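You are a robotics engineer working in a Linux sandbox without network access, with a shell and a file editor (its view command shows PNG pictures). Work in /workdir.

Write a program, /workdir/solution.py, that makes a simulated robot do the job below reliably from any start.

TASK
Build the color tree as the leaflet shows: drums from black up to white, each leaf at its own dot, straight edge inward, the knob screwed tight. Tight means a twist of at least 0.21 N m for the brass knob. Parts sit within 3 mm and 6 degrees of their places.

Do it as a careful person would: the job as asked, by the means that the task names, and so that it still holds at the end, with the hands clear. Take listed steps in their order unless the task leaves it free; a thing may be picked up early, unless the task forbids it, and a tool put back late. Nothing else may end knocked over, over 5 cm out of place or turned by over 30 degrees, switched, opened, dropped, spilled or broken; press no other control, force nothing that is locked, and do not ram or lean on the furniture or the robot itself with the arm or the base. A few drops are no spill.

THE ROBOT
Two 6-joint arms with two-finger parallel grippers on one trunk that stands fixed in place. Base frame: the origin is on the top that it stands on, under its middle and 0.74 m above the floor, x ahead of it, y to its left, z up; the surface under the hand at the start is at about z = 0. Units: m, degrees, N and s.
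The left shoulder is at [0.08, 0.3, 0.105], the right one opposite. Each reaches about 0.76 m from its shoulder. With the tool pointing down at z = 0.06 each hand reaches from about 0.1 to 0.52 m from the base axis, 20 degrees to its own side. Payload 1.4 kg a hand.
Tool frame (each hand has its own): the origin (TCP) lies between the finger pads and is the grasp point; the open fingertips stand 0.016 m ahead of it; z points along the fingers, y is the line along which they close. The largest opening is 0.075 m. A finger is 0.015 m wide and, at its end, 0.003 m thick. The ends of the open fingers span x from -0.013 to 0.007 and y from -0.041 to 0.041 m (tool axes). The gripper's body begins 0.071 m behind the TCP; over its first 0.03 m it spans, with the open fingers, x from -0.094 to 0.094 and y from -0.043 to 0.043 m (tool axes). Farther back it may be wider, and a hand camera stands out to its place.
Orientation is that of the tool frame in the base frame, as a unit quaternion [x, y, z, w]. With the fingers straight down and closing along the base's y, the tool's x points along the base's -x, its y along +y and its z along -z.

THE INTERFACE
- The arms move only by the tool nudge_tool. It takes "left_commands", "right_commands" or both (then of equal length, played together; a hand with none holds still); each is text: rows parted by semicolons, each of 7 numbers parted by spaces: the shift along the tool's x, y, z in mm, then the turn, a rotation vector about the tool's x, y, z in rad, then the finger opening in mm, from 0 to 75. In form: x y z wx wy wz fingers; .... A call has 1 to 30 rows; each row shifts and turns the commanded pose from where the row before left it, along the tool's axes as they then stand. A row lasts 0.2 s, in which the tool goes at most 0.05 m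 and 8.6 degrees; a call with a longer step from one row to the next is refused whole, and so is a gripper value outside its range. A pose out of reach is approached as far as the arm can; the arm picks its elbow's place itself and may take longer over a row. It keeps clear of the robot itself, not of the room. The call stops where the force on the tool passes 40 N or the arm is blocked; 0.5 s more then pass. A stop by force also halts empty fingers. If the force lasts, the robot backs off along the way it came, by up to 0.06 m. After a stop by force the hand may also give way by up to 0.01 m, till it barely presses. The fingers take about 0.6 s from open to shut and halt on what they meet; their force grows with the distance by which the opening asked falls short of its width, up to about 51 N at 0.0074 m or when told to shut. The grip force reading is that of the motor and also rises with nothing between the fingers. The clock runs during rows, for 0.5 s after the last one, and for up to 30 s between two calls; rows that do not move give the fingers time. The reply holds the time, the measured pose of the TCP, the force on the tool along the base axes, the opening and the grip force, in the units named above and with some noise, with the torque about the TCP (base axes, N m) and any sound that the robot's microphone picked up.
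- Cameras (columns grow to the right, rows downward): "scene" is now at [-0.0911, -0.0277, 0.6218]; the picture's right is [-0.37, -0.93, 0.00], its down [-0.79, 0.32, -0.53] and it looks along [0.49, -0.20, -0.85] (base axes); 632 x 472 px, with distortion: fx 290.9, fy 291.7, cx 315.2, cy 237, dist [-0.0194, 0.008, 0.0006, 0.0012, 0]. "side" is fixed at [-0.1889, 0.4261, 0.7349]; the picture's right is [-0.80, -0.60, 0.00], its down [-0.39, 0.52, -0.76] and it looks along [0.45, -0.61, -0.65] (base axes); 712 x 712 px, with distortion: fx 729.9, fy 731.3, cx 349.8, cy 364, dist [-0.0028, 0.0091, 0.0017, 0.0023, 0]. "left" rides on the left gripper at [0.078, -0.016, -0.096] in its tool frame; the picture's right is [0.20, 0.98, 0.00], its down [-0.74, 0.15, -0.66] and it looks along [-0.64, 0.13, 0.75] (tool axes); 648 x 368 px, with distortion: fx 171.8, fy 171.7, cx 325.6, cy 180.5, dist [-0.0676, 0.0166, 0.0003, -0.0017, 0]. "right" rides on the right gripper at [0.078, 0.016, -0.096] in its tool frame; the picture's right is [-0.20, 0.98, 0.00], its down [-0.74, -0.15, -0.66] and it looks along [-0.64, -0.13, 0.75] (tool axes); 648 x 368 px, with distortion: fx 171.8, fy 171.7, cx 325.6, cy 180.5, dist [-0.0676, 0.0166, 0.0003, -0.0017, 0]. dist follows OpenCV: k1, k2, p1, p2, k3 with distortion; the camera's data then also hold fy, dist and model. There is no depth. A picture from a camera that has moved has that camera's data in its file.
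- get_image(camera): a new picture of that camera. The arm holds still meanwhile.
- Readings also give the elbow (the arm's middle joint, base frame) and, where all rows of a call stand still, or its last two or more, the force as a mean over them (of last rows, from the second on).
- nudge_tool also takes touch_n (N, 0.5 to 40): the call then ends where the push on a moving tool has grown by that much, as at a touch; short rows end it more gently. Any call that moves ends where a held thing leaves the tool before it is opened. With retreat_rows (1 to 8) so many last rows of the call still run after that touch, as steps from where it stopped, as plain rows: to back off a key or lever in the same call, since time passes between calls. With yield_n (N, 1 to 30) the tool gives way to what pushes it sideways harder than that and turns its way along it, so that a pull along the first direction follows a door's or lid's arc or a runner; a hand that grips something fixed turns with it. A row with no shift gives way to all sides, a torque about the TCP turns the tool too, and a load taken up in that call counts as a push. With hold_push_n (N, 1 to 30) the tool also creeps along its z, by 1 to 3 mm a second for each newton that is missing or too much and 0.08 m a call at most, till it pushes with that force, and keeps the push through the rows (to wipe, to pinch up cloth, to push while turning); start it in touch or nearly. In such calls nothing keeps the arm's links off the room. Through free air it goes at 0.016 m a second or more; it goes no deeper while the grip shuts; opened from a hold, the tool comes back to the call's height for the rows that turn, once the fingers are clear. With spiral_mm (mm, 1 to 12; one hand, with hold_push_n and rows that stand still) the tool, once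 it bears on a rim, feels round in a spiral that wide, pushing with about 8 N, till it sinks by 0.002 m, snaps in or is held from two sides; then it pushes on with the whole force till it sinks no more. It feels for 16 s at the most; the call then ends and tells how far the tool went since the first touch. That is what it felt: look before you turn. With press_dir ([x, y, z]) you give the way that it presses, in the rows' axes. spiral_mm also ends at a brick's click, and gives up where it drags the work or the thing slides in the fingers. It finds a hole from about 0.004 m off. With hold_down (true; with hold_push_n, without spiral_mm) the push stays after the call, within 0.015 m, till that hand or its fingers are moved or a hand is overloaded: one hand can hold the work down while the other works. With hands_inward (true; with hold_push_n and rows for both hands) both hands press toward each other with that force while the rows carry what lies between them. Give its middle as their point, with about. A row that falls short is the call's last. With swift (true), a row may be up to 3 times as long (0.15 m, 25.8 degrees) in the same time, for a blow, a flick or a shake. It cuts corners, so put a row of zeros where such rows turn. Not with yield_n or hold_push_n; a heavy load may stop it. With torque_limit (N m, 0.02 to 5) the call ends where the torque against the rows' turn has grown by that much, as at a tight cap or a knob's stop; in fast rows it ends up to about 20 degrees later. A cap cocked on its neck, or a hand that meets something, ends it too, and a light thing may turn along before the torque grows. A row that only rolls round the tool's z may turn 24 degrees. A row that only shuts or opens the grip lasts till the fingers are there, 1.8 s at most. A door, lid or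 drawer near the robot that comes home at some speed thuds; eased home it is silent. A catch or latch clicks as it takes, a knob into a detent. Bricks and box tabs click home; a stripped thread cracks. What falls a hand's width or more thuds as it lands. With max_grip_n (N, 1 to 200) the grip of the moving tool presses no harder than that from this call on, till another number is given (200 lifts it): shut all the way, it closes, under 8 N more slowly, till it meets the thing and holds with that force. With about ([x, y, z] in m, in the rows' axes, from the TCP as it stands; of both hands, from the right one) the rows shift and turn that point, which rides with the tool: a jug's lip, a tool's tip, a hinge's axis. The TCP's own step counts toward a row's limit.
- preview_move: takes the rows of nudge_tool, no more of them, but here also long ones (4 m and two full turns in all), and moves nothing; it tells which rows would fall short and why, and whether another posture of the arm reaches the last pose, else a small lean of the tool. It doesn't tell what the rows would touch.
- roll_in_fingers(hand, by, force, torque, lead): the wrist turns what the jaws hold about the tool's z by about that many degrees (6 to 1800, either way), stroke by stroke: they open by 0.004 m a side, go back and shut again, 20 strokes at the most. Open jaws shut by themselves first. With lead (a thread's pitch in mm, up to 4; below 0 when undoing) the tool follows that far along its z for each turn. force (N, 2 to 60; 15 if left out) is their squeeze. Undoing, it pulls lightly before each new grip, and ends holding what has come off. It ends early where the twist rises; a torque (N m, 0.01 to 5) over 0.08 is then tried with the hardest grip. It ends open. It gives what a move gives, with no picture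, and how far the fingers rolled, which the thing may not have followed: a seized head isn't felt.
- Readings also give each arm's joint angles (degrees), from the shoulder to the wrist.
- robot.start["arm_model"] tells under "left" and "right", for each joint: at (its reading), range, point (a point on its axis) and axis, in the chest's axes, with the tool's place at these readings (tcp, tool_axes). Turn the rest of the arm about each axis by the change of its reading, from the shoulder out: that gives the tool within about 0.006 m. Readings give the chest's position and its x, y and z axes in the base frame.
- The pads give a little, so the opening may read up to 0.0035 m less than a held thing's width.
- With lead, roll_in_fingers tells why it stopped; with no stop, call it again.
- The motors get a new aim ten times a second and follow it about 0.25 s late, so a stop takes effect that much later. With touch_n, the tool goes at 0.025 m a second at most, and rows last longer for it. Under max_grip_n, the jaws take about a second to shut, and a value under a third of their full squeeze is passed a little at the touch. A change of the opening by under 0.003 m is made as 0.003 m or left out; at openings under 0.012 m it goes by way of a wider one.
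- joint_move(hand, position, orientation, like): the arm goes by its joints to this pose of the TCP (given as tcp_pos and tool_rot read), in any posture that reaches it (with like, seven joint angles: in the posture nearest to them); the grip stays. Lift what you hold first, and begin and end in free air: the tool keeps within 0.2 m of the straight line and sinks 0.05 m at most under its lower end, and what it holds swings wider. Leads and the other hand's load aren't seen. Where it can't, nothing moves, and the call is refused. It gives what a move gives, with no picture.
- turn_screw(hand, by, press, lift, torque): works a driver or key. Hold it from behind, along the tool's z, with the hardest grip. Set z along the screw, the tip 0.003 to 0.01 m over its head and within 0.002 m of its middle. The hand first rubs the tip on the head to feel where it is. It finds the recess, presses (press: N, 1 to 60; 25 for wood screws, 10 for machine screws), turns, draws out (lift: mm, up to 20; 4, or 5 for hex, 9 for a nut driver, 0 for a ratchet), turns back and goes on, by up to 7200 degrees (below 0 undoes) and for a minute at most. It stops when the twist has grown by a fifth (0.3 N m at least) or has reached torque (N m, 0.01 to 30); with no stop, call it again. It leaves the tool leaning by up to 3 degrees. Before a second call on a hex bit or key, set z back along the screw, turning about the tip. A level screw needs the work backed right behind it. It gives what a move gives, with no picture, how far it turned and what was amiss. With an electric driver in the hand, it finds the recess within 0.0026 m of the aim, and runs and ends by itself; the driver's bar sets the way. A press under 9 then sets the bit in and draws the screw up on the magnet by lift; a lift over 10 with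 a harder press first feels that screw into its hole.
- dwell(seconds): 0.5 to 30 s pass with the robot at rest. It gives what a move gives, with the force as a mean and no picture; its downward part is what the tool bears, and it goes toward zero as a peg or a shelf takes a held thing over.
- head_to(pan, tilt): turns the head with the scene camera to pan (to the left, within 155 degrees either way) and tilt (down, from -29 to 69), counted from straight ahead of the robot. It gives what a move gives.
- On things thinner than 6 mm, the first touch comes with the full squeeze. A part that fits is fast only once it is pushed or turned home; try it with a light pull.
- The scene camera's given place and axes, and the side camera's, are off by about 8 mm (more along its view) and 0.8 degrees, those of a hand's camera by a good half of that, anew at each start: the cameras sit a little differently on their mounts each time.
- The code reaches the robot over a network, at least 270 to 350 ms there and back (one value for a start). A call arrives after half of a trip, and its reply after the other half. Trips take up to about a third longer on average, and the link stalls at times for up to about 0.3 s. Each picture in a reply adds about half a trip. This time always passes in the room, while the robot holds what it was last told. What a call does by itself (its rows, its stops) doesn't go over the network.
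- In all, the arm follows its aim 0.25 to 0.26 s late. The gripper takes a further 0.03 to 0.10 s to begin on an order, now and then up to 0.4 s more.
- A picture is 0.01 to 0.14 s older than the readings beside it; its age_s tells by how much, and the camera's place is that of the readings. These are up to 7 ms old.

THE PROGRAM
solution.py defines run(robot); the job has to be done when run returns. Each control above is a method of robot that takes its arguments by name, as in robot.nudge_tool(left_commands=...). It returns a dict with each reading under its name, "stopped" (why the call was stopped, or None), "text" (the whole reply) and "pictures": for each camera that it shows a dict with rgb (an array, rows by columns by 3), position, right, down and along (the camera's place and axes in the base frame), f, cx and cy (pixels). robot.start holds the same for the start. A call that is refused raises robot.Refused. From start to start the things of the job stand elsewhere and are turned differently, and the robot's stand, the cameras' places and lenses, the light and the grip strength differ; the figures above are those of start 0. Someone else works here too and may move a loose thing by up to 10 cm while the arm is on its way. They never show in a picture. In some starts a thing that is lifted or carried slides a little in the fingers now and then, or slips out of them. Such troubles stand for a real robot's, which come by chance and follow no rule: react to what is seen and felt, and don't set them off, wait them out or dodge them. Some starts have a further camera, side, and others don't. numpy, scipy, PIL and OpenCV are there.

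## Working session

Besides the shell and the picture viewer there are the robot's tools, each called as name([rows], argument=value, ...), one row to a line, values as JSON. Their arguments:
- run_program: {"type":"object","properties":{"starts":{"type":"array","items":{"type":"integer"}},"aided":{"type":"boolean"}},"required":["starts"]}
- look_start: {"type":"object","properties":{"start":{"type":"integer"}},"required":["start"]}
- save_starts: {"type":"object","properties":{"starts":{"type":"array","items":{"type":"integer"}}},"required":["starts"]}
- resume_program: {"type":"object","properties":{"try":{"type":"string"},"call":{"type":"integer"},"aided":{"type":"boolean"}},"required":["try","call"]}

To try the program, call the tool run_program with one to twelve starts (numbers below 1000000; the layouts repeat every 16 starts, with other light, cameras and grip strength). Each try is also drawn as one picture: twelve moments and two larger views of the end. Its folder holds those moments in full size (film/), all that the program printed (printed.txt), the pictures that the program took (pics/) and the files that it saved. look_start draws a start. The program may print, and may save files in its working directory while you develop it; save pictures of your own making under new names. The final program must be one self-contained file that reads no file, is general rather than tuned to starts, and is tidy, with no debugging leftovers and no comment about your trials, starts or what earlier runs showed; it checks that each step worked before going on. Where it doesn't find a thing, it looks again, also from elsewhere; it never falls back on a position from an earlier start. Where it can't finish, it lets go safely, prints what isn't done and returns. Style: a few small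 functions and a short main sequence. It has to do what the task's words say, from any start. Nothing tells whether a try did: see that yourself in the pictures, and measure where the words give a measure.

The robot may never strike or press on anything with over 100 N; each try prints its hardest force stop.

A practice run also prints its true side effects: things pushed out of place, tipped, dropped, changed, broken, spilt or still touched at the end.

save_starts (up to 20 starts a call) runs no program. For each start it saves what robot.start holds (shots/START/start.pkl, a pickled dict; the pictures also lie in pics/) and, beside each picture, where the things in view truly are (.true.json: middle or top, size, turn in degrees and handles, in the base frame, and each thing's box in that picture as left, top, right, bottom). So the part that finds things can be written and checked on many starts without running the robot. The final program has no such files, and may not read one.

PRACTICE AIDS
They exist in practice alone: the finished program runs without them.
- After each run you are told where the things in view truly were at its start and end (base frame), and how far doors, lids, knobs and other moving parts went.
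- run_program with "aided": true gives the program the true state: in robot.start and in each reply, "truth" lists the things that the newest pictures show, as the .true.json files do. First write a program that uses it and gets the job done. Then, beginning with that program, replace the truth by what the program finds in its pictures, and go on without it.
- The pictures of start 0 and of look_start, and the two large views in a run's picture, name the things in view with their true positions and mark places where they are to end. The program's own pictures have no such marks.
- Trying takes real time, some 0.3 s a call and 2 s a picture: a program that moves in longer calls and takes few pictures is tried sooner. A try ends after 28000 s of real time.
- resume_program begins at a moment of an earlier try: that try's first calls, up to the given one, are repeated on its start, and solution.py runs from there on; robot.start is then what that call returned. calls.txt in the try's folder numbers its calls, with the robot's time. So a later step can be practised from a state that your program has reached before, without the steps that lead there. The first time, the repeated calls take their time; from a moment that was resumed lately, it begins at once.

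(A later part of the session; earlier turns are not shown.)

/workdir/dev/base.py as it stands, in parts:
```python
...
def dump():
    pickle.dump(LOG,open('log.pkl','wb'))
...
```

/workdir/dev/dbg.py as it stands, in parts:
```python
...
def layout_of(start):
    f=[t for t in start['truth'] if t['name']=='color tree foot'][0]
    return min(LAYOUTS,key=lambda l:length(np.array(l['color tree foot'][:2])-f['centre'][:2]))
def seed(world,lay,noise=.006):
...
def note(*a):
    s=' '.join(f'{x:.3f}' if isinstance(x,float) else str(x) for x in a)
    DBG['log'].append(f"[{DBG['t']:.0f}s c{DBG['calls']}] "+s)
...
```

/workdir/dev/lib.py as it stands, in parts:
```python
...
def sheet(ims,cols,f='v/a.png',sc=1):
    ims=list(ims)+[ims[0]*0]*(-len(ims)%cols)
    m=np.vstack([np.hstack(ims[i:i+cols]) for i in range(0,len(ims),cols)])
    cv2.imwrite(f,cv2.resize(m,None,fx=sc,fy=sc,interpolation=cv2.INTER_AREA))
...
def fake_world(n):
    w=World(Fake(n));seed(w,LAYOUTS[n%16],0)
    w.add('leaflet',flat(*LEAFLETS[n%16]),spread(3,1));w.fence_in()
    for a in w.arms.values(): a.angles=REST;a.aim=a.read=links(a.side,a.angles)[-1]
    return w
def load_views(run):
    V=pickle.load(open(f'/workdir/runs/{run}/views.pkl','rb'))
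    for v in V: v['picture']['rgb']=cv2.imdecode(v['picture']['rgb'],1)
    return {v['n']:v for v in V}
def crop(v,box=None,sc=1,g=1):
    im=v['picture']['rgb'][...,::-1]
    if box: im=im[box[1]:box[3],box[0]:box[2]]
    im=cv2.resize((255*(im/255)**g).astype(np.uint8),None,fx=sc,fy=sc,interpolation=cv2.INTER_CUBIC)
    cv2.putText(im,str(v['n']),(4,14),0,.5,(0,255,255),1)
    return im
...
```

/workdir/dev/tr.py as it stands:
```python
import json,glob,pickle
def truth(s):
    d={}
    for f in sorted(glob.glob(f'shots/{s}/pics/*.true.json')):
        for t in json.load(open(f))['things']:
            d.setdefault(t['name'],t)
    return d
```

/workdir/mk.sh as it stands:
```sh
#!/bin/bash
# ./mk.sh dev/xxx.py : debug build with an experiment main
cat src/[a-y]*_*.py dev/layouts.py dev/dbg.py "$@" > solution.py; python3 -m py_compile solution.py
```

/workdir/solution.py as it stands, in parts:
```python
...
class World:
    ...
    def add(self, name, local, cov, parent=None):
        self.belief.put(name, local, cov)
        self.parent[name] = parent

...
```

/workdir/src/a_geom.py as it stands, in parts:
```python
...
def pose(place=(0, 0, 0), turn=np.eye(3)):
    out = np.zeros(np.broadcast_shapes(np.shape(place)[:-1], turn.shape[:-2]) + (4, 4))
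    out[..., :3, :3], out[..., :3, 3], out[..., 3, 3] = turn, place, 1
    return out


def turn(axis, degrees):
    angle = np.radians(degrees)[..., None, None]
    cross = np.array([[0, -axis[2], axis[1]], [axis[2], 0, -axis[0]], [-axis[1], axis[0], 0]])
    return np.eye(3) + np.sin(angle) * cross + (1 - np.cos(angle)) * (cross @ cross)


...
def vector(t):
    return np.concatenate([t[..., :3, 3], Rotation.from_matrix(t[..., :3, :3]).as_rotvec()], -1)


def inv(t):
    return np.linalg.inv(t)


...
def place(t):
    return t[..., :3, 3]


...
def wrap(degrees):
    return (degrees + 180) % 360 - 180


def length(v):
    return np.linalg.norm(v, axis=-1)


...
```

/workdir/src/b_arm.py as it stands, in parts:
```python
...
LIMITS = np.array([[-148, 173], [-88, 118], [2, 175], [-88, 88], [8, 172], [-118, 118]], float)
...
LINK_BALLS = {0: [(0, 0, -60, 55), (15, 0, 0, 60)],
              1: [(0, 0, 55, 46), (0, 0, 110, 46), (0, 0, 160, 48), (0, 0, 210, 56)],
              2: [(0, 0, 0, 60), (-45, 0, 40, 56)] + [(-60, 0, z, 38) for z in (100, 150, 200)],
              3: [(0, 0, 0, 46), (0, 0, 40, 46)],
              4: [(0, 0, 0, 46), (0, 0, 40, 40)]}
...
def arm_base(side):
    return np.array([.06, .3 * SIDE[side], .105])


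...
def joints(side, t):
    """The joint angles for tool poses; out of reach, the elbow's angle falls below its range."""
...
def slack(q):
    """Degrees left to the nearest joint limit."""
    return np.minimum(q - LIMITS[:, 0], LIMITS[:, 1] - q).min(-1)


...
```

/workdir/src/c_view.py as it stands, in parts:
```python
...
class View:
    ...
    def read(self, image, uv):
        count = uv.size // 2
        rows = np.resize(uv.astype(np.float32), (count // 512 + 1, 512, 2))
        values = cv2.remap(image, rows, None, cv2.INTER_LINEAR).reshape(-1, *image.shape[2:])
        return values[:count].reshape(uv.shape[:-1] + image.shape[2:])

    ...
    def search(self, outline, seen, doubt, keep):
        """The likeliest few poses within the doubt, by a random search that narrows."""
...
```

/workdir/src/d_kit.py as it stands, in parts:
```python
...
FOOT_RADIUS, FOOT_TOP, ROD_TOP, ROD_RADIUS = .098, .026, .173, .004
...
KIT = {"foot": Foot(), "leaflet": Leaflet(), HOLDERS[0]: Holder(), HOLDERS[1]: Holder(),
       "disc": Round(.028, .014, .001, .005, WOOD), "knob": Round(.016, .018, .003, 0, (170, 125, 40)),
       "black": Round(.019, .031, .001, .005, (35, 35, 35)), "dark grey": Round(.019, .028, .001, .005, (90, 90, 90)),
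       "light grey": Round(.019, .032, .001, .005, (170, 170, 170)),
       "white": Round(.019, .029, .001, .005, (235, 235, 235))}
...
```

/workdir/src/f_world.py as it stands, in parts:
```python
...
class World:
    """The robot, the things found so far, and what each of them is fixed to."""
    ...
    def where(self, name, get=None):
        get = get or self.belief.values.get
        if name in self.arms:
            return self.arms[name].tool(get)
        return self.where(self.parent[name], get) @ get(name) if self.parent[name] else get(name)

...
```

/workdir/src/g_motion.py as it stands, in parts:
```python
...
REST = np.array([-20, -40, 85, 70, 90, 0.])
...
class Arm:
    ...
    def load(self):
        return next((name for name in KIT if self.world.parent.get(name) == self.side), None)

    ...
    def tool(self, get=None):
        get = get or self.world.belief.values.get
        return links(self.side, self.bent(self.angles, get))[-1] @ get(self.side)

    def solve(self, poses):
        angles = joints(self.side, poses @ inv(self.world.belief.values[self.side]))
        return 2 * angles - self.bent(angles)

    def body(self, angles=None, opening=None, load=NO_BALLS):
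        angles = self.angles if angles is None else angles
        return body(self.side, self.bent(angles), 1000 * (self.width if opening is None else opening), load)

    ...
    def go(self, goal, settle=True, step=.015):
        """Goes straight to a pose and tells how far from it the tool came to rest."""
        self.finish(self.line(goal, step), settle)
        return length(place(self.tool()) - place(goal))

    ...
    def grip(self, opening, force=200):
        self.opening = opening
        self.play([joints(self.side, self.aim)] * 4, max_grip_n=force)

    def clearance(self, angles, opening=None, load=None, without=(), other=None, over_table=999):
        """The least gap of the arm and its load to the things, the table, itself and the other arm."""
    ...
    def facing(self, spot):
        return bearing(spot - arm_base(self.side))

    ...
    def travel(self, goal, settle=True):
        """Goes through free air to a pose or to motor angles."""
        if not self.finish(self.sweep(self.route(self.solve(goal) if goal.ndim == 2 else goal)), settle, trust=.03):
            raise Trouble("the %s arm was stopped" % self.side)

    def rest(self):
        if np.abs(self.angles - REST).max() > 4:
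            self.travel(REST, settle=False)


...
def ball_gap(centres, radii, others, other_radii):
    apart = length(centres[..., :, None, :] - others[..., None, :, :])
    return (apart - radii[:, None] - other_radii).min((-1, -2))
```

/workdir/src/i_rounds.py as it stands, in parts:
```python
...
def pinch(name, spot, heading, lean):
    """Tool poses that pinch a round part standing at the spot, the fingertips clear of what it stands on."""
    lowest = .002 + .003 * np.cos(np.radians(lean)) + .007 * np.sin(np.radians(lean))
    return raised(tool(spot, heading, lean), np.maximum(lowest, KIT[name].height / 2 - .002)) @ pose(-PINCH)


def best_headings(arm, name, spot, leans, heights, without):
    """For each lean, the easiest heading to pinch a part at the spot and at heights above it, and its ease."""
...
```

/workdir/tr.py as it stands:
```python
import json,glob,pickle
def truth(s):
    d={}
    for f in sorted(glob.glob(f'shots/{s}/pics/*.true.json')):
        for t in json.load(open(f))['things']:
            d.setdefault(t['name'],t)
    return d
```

```bash
cd /workdir
cat > dev/t22.py <<'E'
exec(open('/workdir/dev/lib.py').read())
for n,name in ((3,'knob'),(6,'knob'),(8,'disc'),(11,'disc'),(14,'dark grey'),(15,'black')):
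    w=fake_world(n);p=place(w.where(name));print(n,name,p)
    leans=np.arange(0,61,5)
    for a in w.arms.values():
        h,e=best_headings(a,name,p,leans,(0,.06),[name]);h2,e2=best_headings(a,name,place(w.where('foot'))+Z*ROD_TOP,leans,(.02,-.025),['foot'])
        f=lambda e:''.join('.' if x<0 else str(min(int(x*10),9)) for x in e)
        print('  ',a.side[0],f'{length((p-arm_base(a.side))[:2]):.3f}',f(e),f(e2),wrap(h-a.facing(p))[e>0].round())
E
python3 dev/t22.py
```

```text
3 knob [ 0.15 -0.34  0.  ]
   l 0.649 ............. ....499999999 []
   r 0.101 ............. ...2999999999 []
6 knob [ 0.14 -0.32  0.  ]
   l 0.629 ............. ......9999999 []
   r 0.084 ............. .....39999999 []
8 disc [0.19 0.32 0.  ]
   l 0.129 420.......... .....89999999 [50. 50. 50.]
   r 0.631 ............. ...4999999999 []
11 disc [0.19 0.32 0.  ]
   l 0.133 5320......... .....89999999 [50. 50. 50. 50.]
   r 0.634 ............. .....99999999 []
14 dark grey [0.17 0.36 0.  ]
   l 0.121 31........... ...3999999999 [50. 50.]
   r 0.665 ............. .......999999 []
15 black [-0.05 -0.25  0.  ]
   l 0.561 ............. .......999999 []
   r 0.120 21........... ...1699999999 [-50. -50.]
```

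```bash
cd /workdir && cat > dev/t22.py <<'E'
exec(open('/workdir/dev/lib.py').read())
for n,name in ((3,'knob'),(6,'knob'),(8,'disc'),(14,'dark grey')):
    w=fake_world(n);p=place(w.where(name));print(n,name,p)
    a=min(w.arms.values(),key=lambda a:length(p-arm_base(a.side)))
    offs=np.arange(-150,151,15)
    print('      ',' '.join(f'{o:4d}' for o in offs))
    for lean in range(-40,11,10):
        P=pinch(name,p,a.facing(p)+offs,lean);q=a.solve(P);s=slack(q)
        g=a.clearance(q,2*KIT[name].radius+.02,None,[name],other=REST,over_table=22)
        j=np.minimum(q-LIMITS[:,0],LIMITS[:,1]-q).argmin(-1)
        print(f'  {lean:4d}',' '.join(f'  J{k+1}' if x<2 else f'{y*1000:4.0f}' for x,y,k in zip(s,g,j)))
ims=[]
for r,k,box in (('013_start22',1,(380,200,520,330)),('013_start22',4,(300,200,440,330)),('013_start19',1,(380,200,520,330)),('013_start19',4,(300,220,440,350))):
    ims.append(crop(load_views(r)[k],box,3.4,.7))
sheet(ims,4)
E
python3 dev/t22.py
```

```text
3 knob [ 0.15 -0.34  0.  ]
       -150 -135 -120 -105  -90  -75  -60  -45  -30  -15    0   15   30   45   60   75   90  105  120  135  150
   -40  -49  -38  -23  -16  -37  -48  -48  -36  -13   13    9   -8  -30  -37  -17    4    4  -10  -23  -38  -49
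   -30  -60  -44  -31  -15   -6  -16  -17   -7   12    5   -2   -7   -8   -6   -1    3    0  -15  -31  -44  -60
   -20  -60  -44  -35  -22   -9    5   14   11    0  -10  -18  -22  -22  -16   -8    3   -9  -22  -35  -44  -60
   -10  -72  -52  -34  -27  -17   -6    4   -1  -11  -27  -39  -44  -38  -25   -9   -6  -17  -27  -34  -52  -72
     0   J6  -53  -36  -27  -22  -16   -9  -10  -23  -38  -58  -65  -47  -26   -9  -16  -22  -27  -36  -53   J6
    10   J6   J6  -35  -23  -25  -24  -21  -17  -32  -50  -61  -64  -44  -21  -21  -24  -25  -23  -35   J6   J6
6 knob [ 0.14 -0.32  0.  ]
       -150 -135 -120 -105  -90  -75  -60  -45  -30  -15    0   15   30   45   60   75   90  105  120  135  150
   -40  -53  -45  -37  -57  -72  -77  -70  -51  -23   -2  -34  -29  -32  -38  -44  -15  -20  -24  -37  -45  -53
   -30  -60  -55  -42  -27  -40  -45  -39  -24   -0   -7  -20  -23  -25  -23  -15  -11  -14  -26  -42  -55  -60
   -20  -64  -57  -48  -36  -22   -9   -3   -3  -12  -22  -31  -35  -34  -29  -19   -9  -22  -36  -48  -57  -64
   -10  -75  -57  -49  -42  -32  -21  -11  -14  -21  -36  -49  -54  -47  -33  -18  -21  -32  -42  -49  -57  -75
     0   J6  -63  -46  -43  -39  -32  -25  -19  -33  -44  -58  -63  -49  -30  -25  -32  -39  -43  -46  -63   J6
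    10   J6   J6  -48  -40  -41  -40  -37  -33  -37  -54  -63  -54  -38  -33  -37  -40  -41  -40  -48   J6   J6
8 disc [0.19 0.32 0.  ]
       -150 -135 -120 -105  -90  -75  -60  -45  -30  -15    0   15   30   45   60   75   90  105  120  135  150
   -40  -46  -20   -6    3   11   11   11   11   11   11   11   11  -27  -59  -83  -91  -89  -87  -66  -36  -46
   -30  -49  -22   -9    3   15   26   23   17   15   15   19   24   -9  -36  -55  -60  -59  -55  -35  -22  -49
   -20  -48  -28  -10    2    9   19   15    7    2    2    6   13   13   -8  -21  -27  -26  -18  -10  -28  -48
   -10   J6  -33  -11   -0    5   12   10   -5  -16  -21  -17   -6    9   22   13    8    5   -0  -11  -33   J6
     0   J6   J6  -14   -1    2    7   10  -11  -31  -43  -38  -22   -2   11   15    7    2   -1  -14   J6   J6
    10   J6   J6  -11   -5    0    2    7  -12  -37  -58  -54  -31  -15    5    7    2    0   -5  -11   J6   J6
14 dark grey [0.17 0.36 0.  ]
       -150 -135 -120 -105  -90  -75  -60  -45  -30  -15    0   15   30   45   60   75   90  105  120  135  150
   -40  -49  -29  -12    5    4    3   -9  -16  -16  -12  -14  -16  -16   -0    1    4   17    5  -12  -29  -49
   -30  -53  -31  -17   -1   10    3   -3   -4   -4    3   -4   -4   -4    1   10   12   12   -1  -17  -31  -53
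   -20  -57  -35  -19   -6    6    4    2    2   -2   -3    1    6    2    3    9   13    6   -6  -19  -35  -57
   -10   J6  -40  -18   -8    1    7    6   -9  -21  -25  -21  -10    4    6    9    9    1   -8  -18  -40   J6
     0   J6  -37  -20   -7   -3    3    5  -16  -35  -48  -43  -26   -6    7   10    3   -3   -7  -20  -37   J6
    10   J6   J6  -17   -6   -5   -4   -1  -16  -41  -66  -60  -35  -19   -0   -1   -4   -5   -6  -17   J6   J6
```

View /workdir/v/a.png

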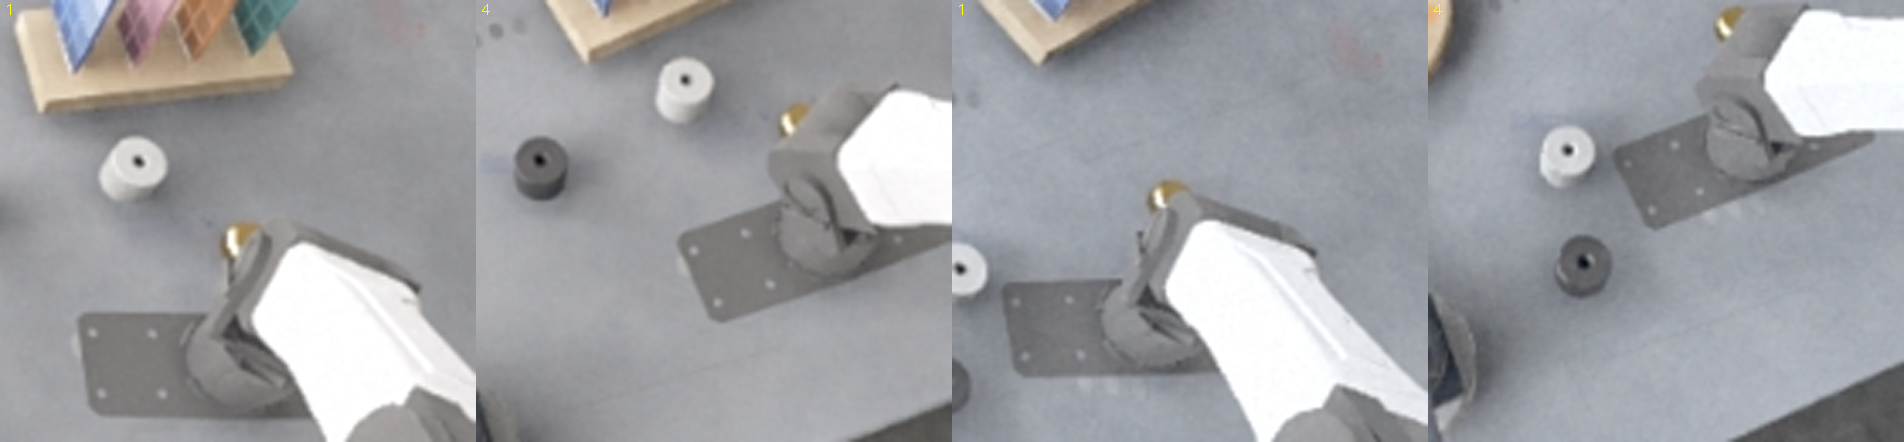

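View /workdir/shots/6/pics/000_side.png

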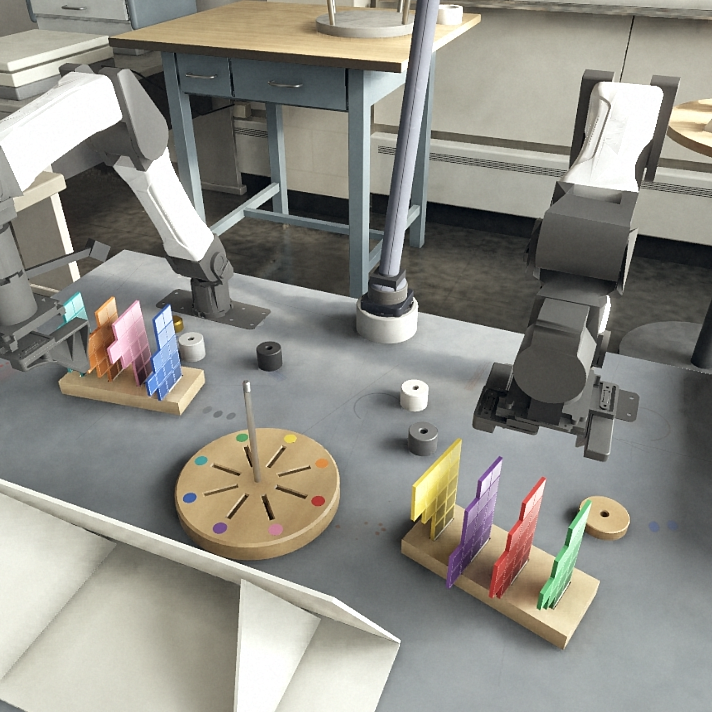

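```bash
cd /workdir && cat > dev/x6.py <<'E'
@guarded
def run(robot):
    world=World(robot)
    for arm in world.arms.values():
        spot=place(arm.tool())
        arm.go(tool(spot+.12*Z,arm.facing(spot),35),settle=False,step=.03)
    seed(world,layout_of(robot.start))
    for arm in world.arms.values(): arm.rest()
    a=world.arms['right']
    a.travel(tool((.22,-.38,.12),-20,5));a.grip(.05)
    data=[];texts=set()
    for r in (.07,.085,.1,.12):
      p=arm_base('right')*[1,1,0]+r*turn(Z,-20)@X
      for lean in range(-40,11,10):
        out=f'{r} {lean:4d} '
        for off in range(-105,106,15):
            G=pinch('knob',p,-20+off,lean)
            mid=pose(turn(Z,-20)@X*.1+Z*.03)@G
            steps=[vector(inv(x)@y)*[1000,1000,1000,1,1,1] for x,y in ((a.aim,mid),(mid,G))]
            rep=robot.preview_move(right_commands=';'.join(' '.join(f'{v:.5f}' for v in (*s,50)) for s in steps))
            t=rep['text'];data.append((r,lean,off,G,t))
            out+=' ok ' if 'short' not in t.lower() or 'no row' in t.lower() else '  x '
        note(out)
    pickle.dump(data,open('prev.pkl','wb'))
    print(data[0][4][:500]);print(data[-8][4][:500]);print(data[-60][4][:500])
E
./mk.sh dev/x6.py
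```

```text
(no output)
```

run_program(starts=[6], aided=true)

```text
start 6: the program ran to its end; ended at 145 s after 366 calls; force stops 0; side effects: none; picture: runs/016_start6/film.png
truly, at the start (base frame, m): color tree foot middle [0.414, -0.006, 0.087], turned 179.0 degrees; black drum middle [0.168, -0.127, 0.016], turned 113.0 degrees; dark grey drum middle [0.254, 0.148, 0.014], turned -54.0 degrees; light grey drum middle [0.194, -0.25, 0.016], turned -49.0 degrees; white drum middle [0.173, 0.108, 0.015], turned -77.0 degrees; green hue leaf middle [0.453, 0.345, 0.075], turned -15.0 degrees; red hue leaf middle [0.441, 0.301, 0.076], turned -15.0 degrees; purple hue leaf middle [0.429, 0.256, 0.076], turned -15.0 degrees; yellow hue leaf middle [0.418, 0.212, 0.075], turned -15.0 degrees; blue hue leaf middle [0.311, -0.211, 0.076], turned 8.0 degrees; pink hue leaf middle [0.318, -0.256, 0.075], turned 8.0 degrees; orange hue leaf middle [0.324, -0.298, 0.075], turned 8.0 degrees; teal hue leaf middle [0.32, -0.348, 0.075], turned 8.0 degrees; top disc middle [0.294, 0.379, 0.007], turned 65.0 degrees; brass knob middle [0.141, -0.324, 0.009], turned 60.0 degrees; leaf holder middle [0.3, -0.282, 0.012], turned -82.0 degrees
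truly, at the end (base frame, m): color tree foot middle [0.414, -0.006, 0.087], turned 179.0 degrees; black drum middle [0.168, -0.127, 0.016], turned 113.0 degrees; dark grey drum middle [0.254, 0.148, 0.014], turned -54.0 degrees; light grey drum middle [0.194, -0.25, 0.016], turned -49.0 degrees; white drum middle [0.173, 0.108, 0.015], turned -77.0 degrees; green hue leaf middle [0.453, 0.345, 0.075], turned -15.0 degrees; red hue leaf middle [0.441, 0.301, 0.076], turned -15.0 degrees; purple hue leaf middle [0.429, 0.256, 0.076], turned -15.0 degrees; yellow hue leaf middle [0.418, 0.212, 0.075], turned -15.0 degrees; blue hue leaf middle [0.311, -0.211, 0.076], turned 8.0 degrees; pink hue leaf middle [0.318, -0.256, 0.075], turned 8.0 degrees; orange hue leaf middle [0.324, -0.298, 0.075], turned 8.0 degrees; teal hue leaf middle [0.32, -0.348, 0.075], turned 8.0 degrees; top disc middle [0.294, 0.379, 0.007], turned 65.0 degrees; brass knob middle [0.141, -0.324, 0.009], turned 60.0 degrees; leaf holder middle [0.3, -0.282, 0.012], turned -82.0 degrees
right hand would fall short: row 2 (row 2: the arm would meet the robot's body; short by 0.071 m and 0.0 degrees; no clear posture reaches the last pose from here)
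right hand would fall short: row 2 (row 2: the arm would meet the robot's body; short by 0.065 m and 0.0 degrees; no clear posture reaches the last pose from here; it does with the tool turned by [-12.0, 27.0, -4.0] degrees about the base axes)
right hand would fall short: row 2 (row 2: the arm would meet the robot's body; short by 0.019 m and 0.0 degrees; no clear posture reaches the last pose from here; it does with the tool turned by [8.0, 12.0, 5.0] degrees about the base axes)
[16s c6] cpu 1.315
```

```bash
cd /workdir && cat > dev/t23.py <<'E'
import pickle,re
D=pickle.load(open('runs/016_start6/prev.pkl','rb'))
print('           ',' '.join(f'{o:4d}' for o in range(-105,106,15)))
for i in range(0,len(D),15):
    def c(t):
        if 'would fall' not in t: return '  ok'
        m=re.search(r'row 2: .*?short by ([\d.]+)',t)
        return f'{float(m[1])*1000:4.0f}' if m else '  r1'
    print(f'{D[i][0]:.3f} {D[i][1]:4d} ',' '.join(c(d[4]) for d in D[i:i+15]))
print({re.sub(r'[-\d.]+','#',d[4])[:90] for d in D})
E
python3 dev/t23.py
```

```text
            -105  -90  -75  -60  -45  -30  -15    0   15   30   45   60   75   90  105
0.070  -40    71   48   30   18    6   ok   ok    7   12   14   20   25   26   24   39
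0.070  -30    71   45   27   18    9   ok   14   26   30   32   34   32   23   34   44
0.070  -20    66   45   32   16   10    6   30   45   49   50   46   32   32   42   50
0.070  -10    57   49   42   29   13   16   43   66   71   68   53   32   42   46   54
0.070    0    59   52   49   43   32   21   59   89   92   83   49   45   49   49   57
0.070   10    57   52   55   53   46   43   79   r1   r1   94   59   54   54   52   57
0.085  -40    56   34   16   ok   ok   ok   ok   ok   ok   ok    6   10   12    9   22
0.085  -30    56   33   13   ok   ok   ok   ok   11   16   18   20   17    9   17   28
0.085  -20    54   27   14   ok   ok   ok   15   32   37   36   34   17   14   24   32
0.085  -10    41   33   26   13   ok   ok   30   53   58   54   39   14   25   29   38
0.085    0    42   36   34   26   15   16   45   74   77   68   35   27   32   33   41
0.085   10    41   36   39   37   31   31   64   97   97   80   46   37   37   36   41
0.100  -40    41   18   ok   ok   ok   ok   ok   ok   ok   ok   ok   ok   ok   ok    3
0.100  -30    41   18   ok   ok   ok   ok   ok   ok   ok    4    6   ok   ok   ok   10
0.100  -20    39   14   ok   ok   ok   ok   ok   17   24   23   19   ok   ok    7   16
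0.100  -10    27   17   10   ok   ok   ok   16   39   43   39   25   ok    9   13   22
0.100    0    27   20   18   10   ok    6   32   60   62   54   22   10   16   17   25
0.100   10    26   20   24   22   13   19   52   83   83   65   32   20   21   20   26
0.120  -40    19   ok   ok   ok   ok   ok   r1   r1   r1   ok   ok   ok   ok   ok   ok
0.120  -30    19   ok   ok   ok   ok   ok   ok   ok   ok   ok   ok   ok   ok   ok   ok
0.120  -20    19   ok   ok   ok   ok   ok   ok   ok    4    4   ok   ok   ok   ok   ok
0.120  -10    13   ok   ok   ok   ok   ok   ok   20   23   21    6   ok   ok   ok   ok
0.120    0     6   ok   ok   ok   ok   ok   14   40   43   34    6   ok   ok   ok    4
0.120   10     6   ok   ok   ok   ok   ok   33   65   63   46   13   ok   ok   ok    6
{'right hand would fall short: row # (row #: joint # at its end (# is at the shoulder); shor', "right hand would fall short: row # (row #: the arm would meet the robot's body; short by #", 'every row is in reach', "right hand would fall short: row #, # (row #: the arm would meet the robot's body; short b"}
```

```bash
cd /workdir && cat > dev/t24.py <<'E'
exec(open('/workdir/dev/lib.py').read())
D=[d for d in pickle.load(open('runs/016_start6/prev.pkl','rb')) if 'joint' not in d[4]]
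G=np.array([d[3] for d in D]);ok=np.array(['would fall' not in d[4] for d in D]);q=joints('right',G)
res=[]
for r0 in (40,45,50,55):
  for r1 in (45,50,55,60):
    for x1 in (5,15,25):
      for r2 in (36,41,46):
        LINK_BALLS[0]=[(0,0,-60,r0),(x1,0,0,r1)];LINK_BALLS[1]=[(0,0,55,r2),(0,0,110,r2),(0,0,160,48),(0,0,210,56)]
        c,r=body('right',q,50);g=ball_gap(c[:,13:],r[13:],c[:,:5],r[:5])
        t=g[~ok].max();res.append(((g[ok]>t).sum(),round(t*1000),r0,r1,x1,r2))
print(ok.sum(),np.array(sorted(res)[::-1][:12]))
E
python3 dev/t24.py
```

```text
116 [[89  8 55 55  5 36]
 [84 10 55 45 15 36]
 [82 13 50 50  5 36]
 [82  8 55 55  5 41]
 [82  8 55 50 15 36]
 [80  8 55 45 15 41]
 [78 13 55 50  5 36]
 [75 13 50 45 15 36]
 [75  8 55 50 15 41]
 [74 18 45 45  5 36]
 [74 13 50 50  5 41]
 [74  8 55 60  5 36]]
```

```bash
cd /workdir && python3 - <<'E'
import pickle,glob,re
seen=set()
for f in glob.glob('runs/*/replies.pkl'):
    for r in pickle.load(open(f,'rb')) or []:
        for l in r['text'].split('\n'):
            if not re.match(r'(left_|right_|time_s|chest|head pan)',l):
                k=re.sub(r'[-\d.]+','#',l)[:230]
                if k not in seen: seen.add(k);print(f[5:8],l[:330])
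E
```

```text
014 left joints allow a turn about the tool's z of: [130.0, -130.0]
014 right joints allow a turn about the tool's z of: [120.0, -120.0]
011 stopped in row 14 (left hand): the torque grew by the amount asked; the commanded pose is now the measured one
010 
```

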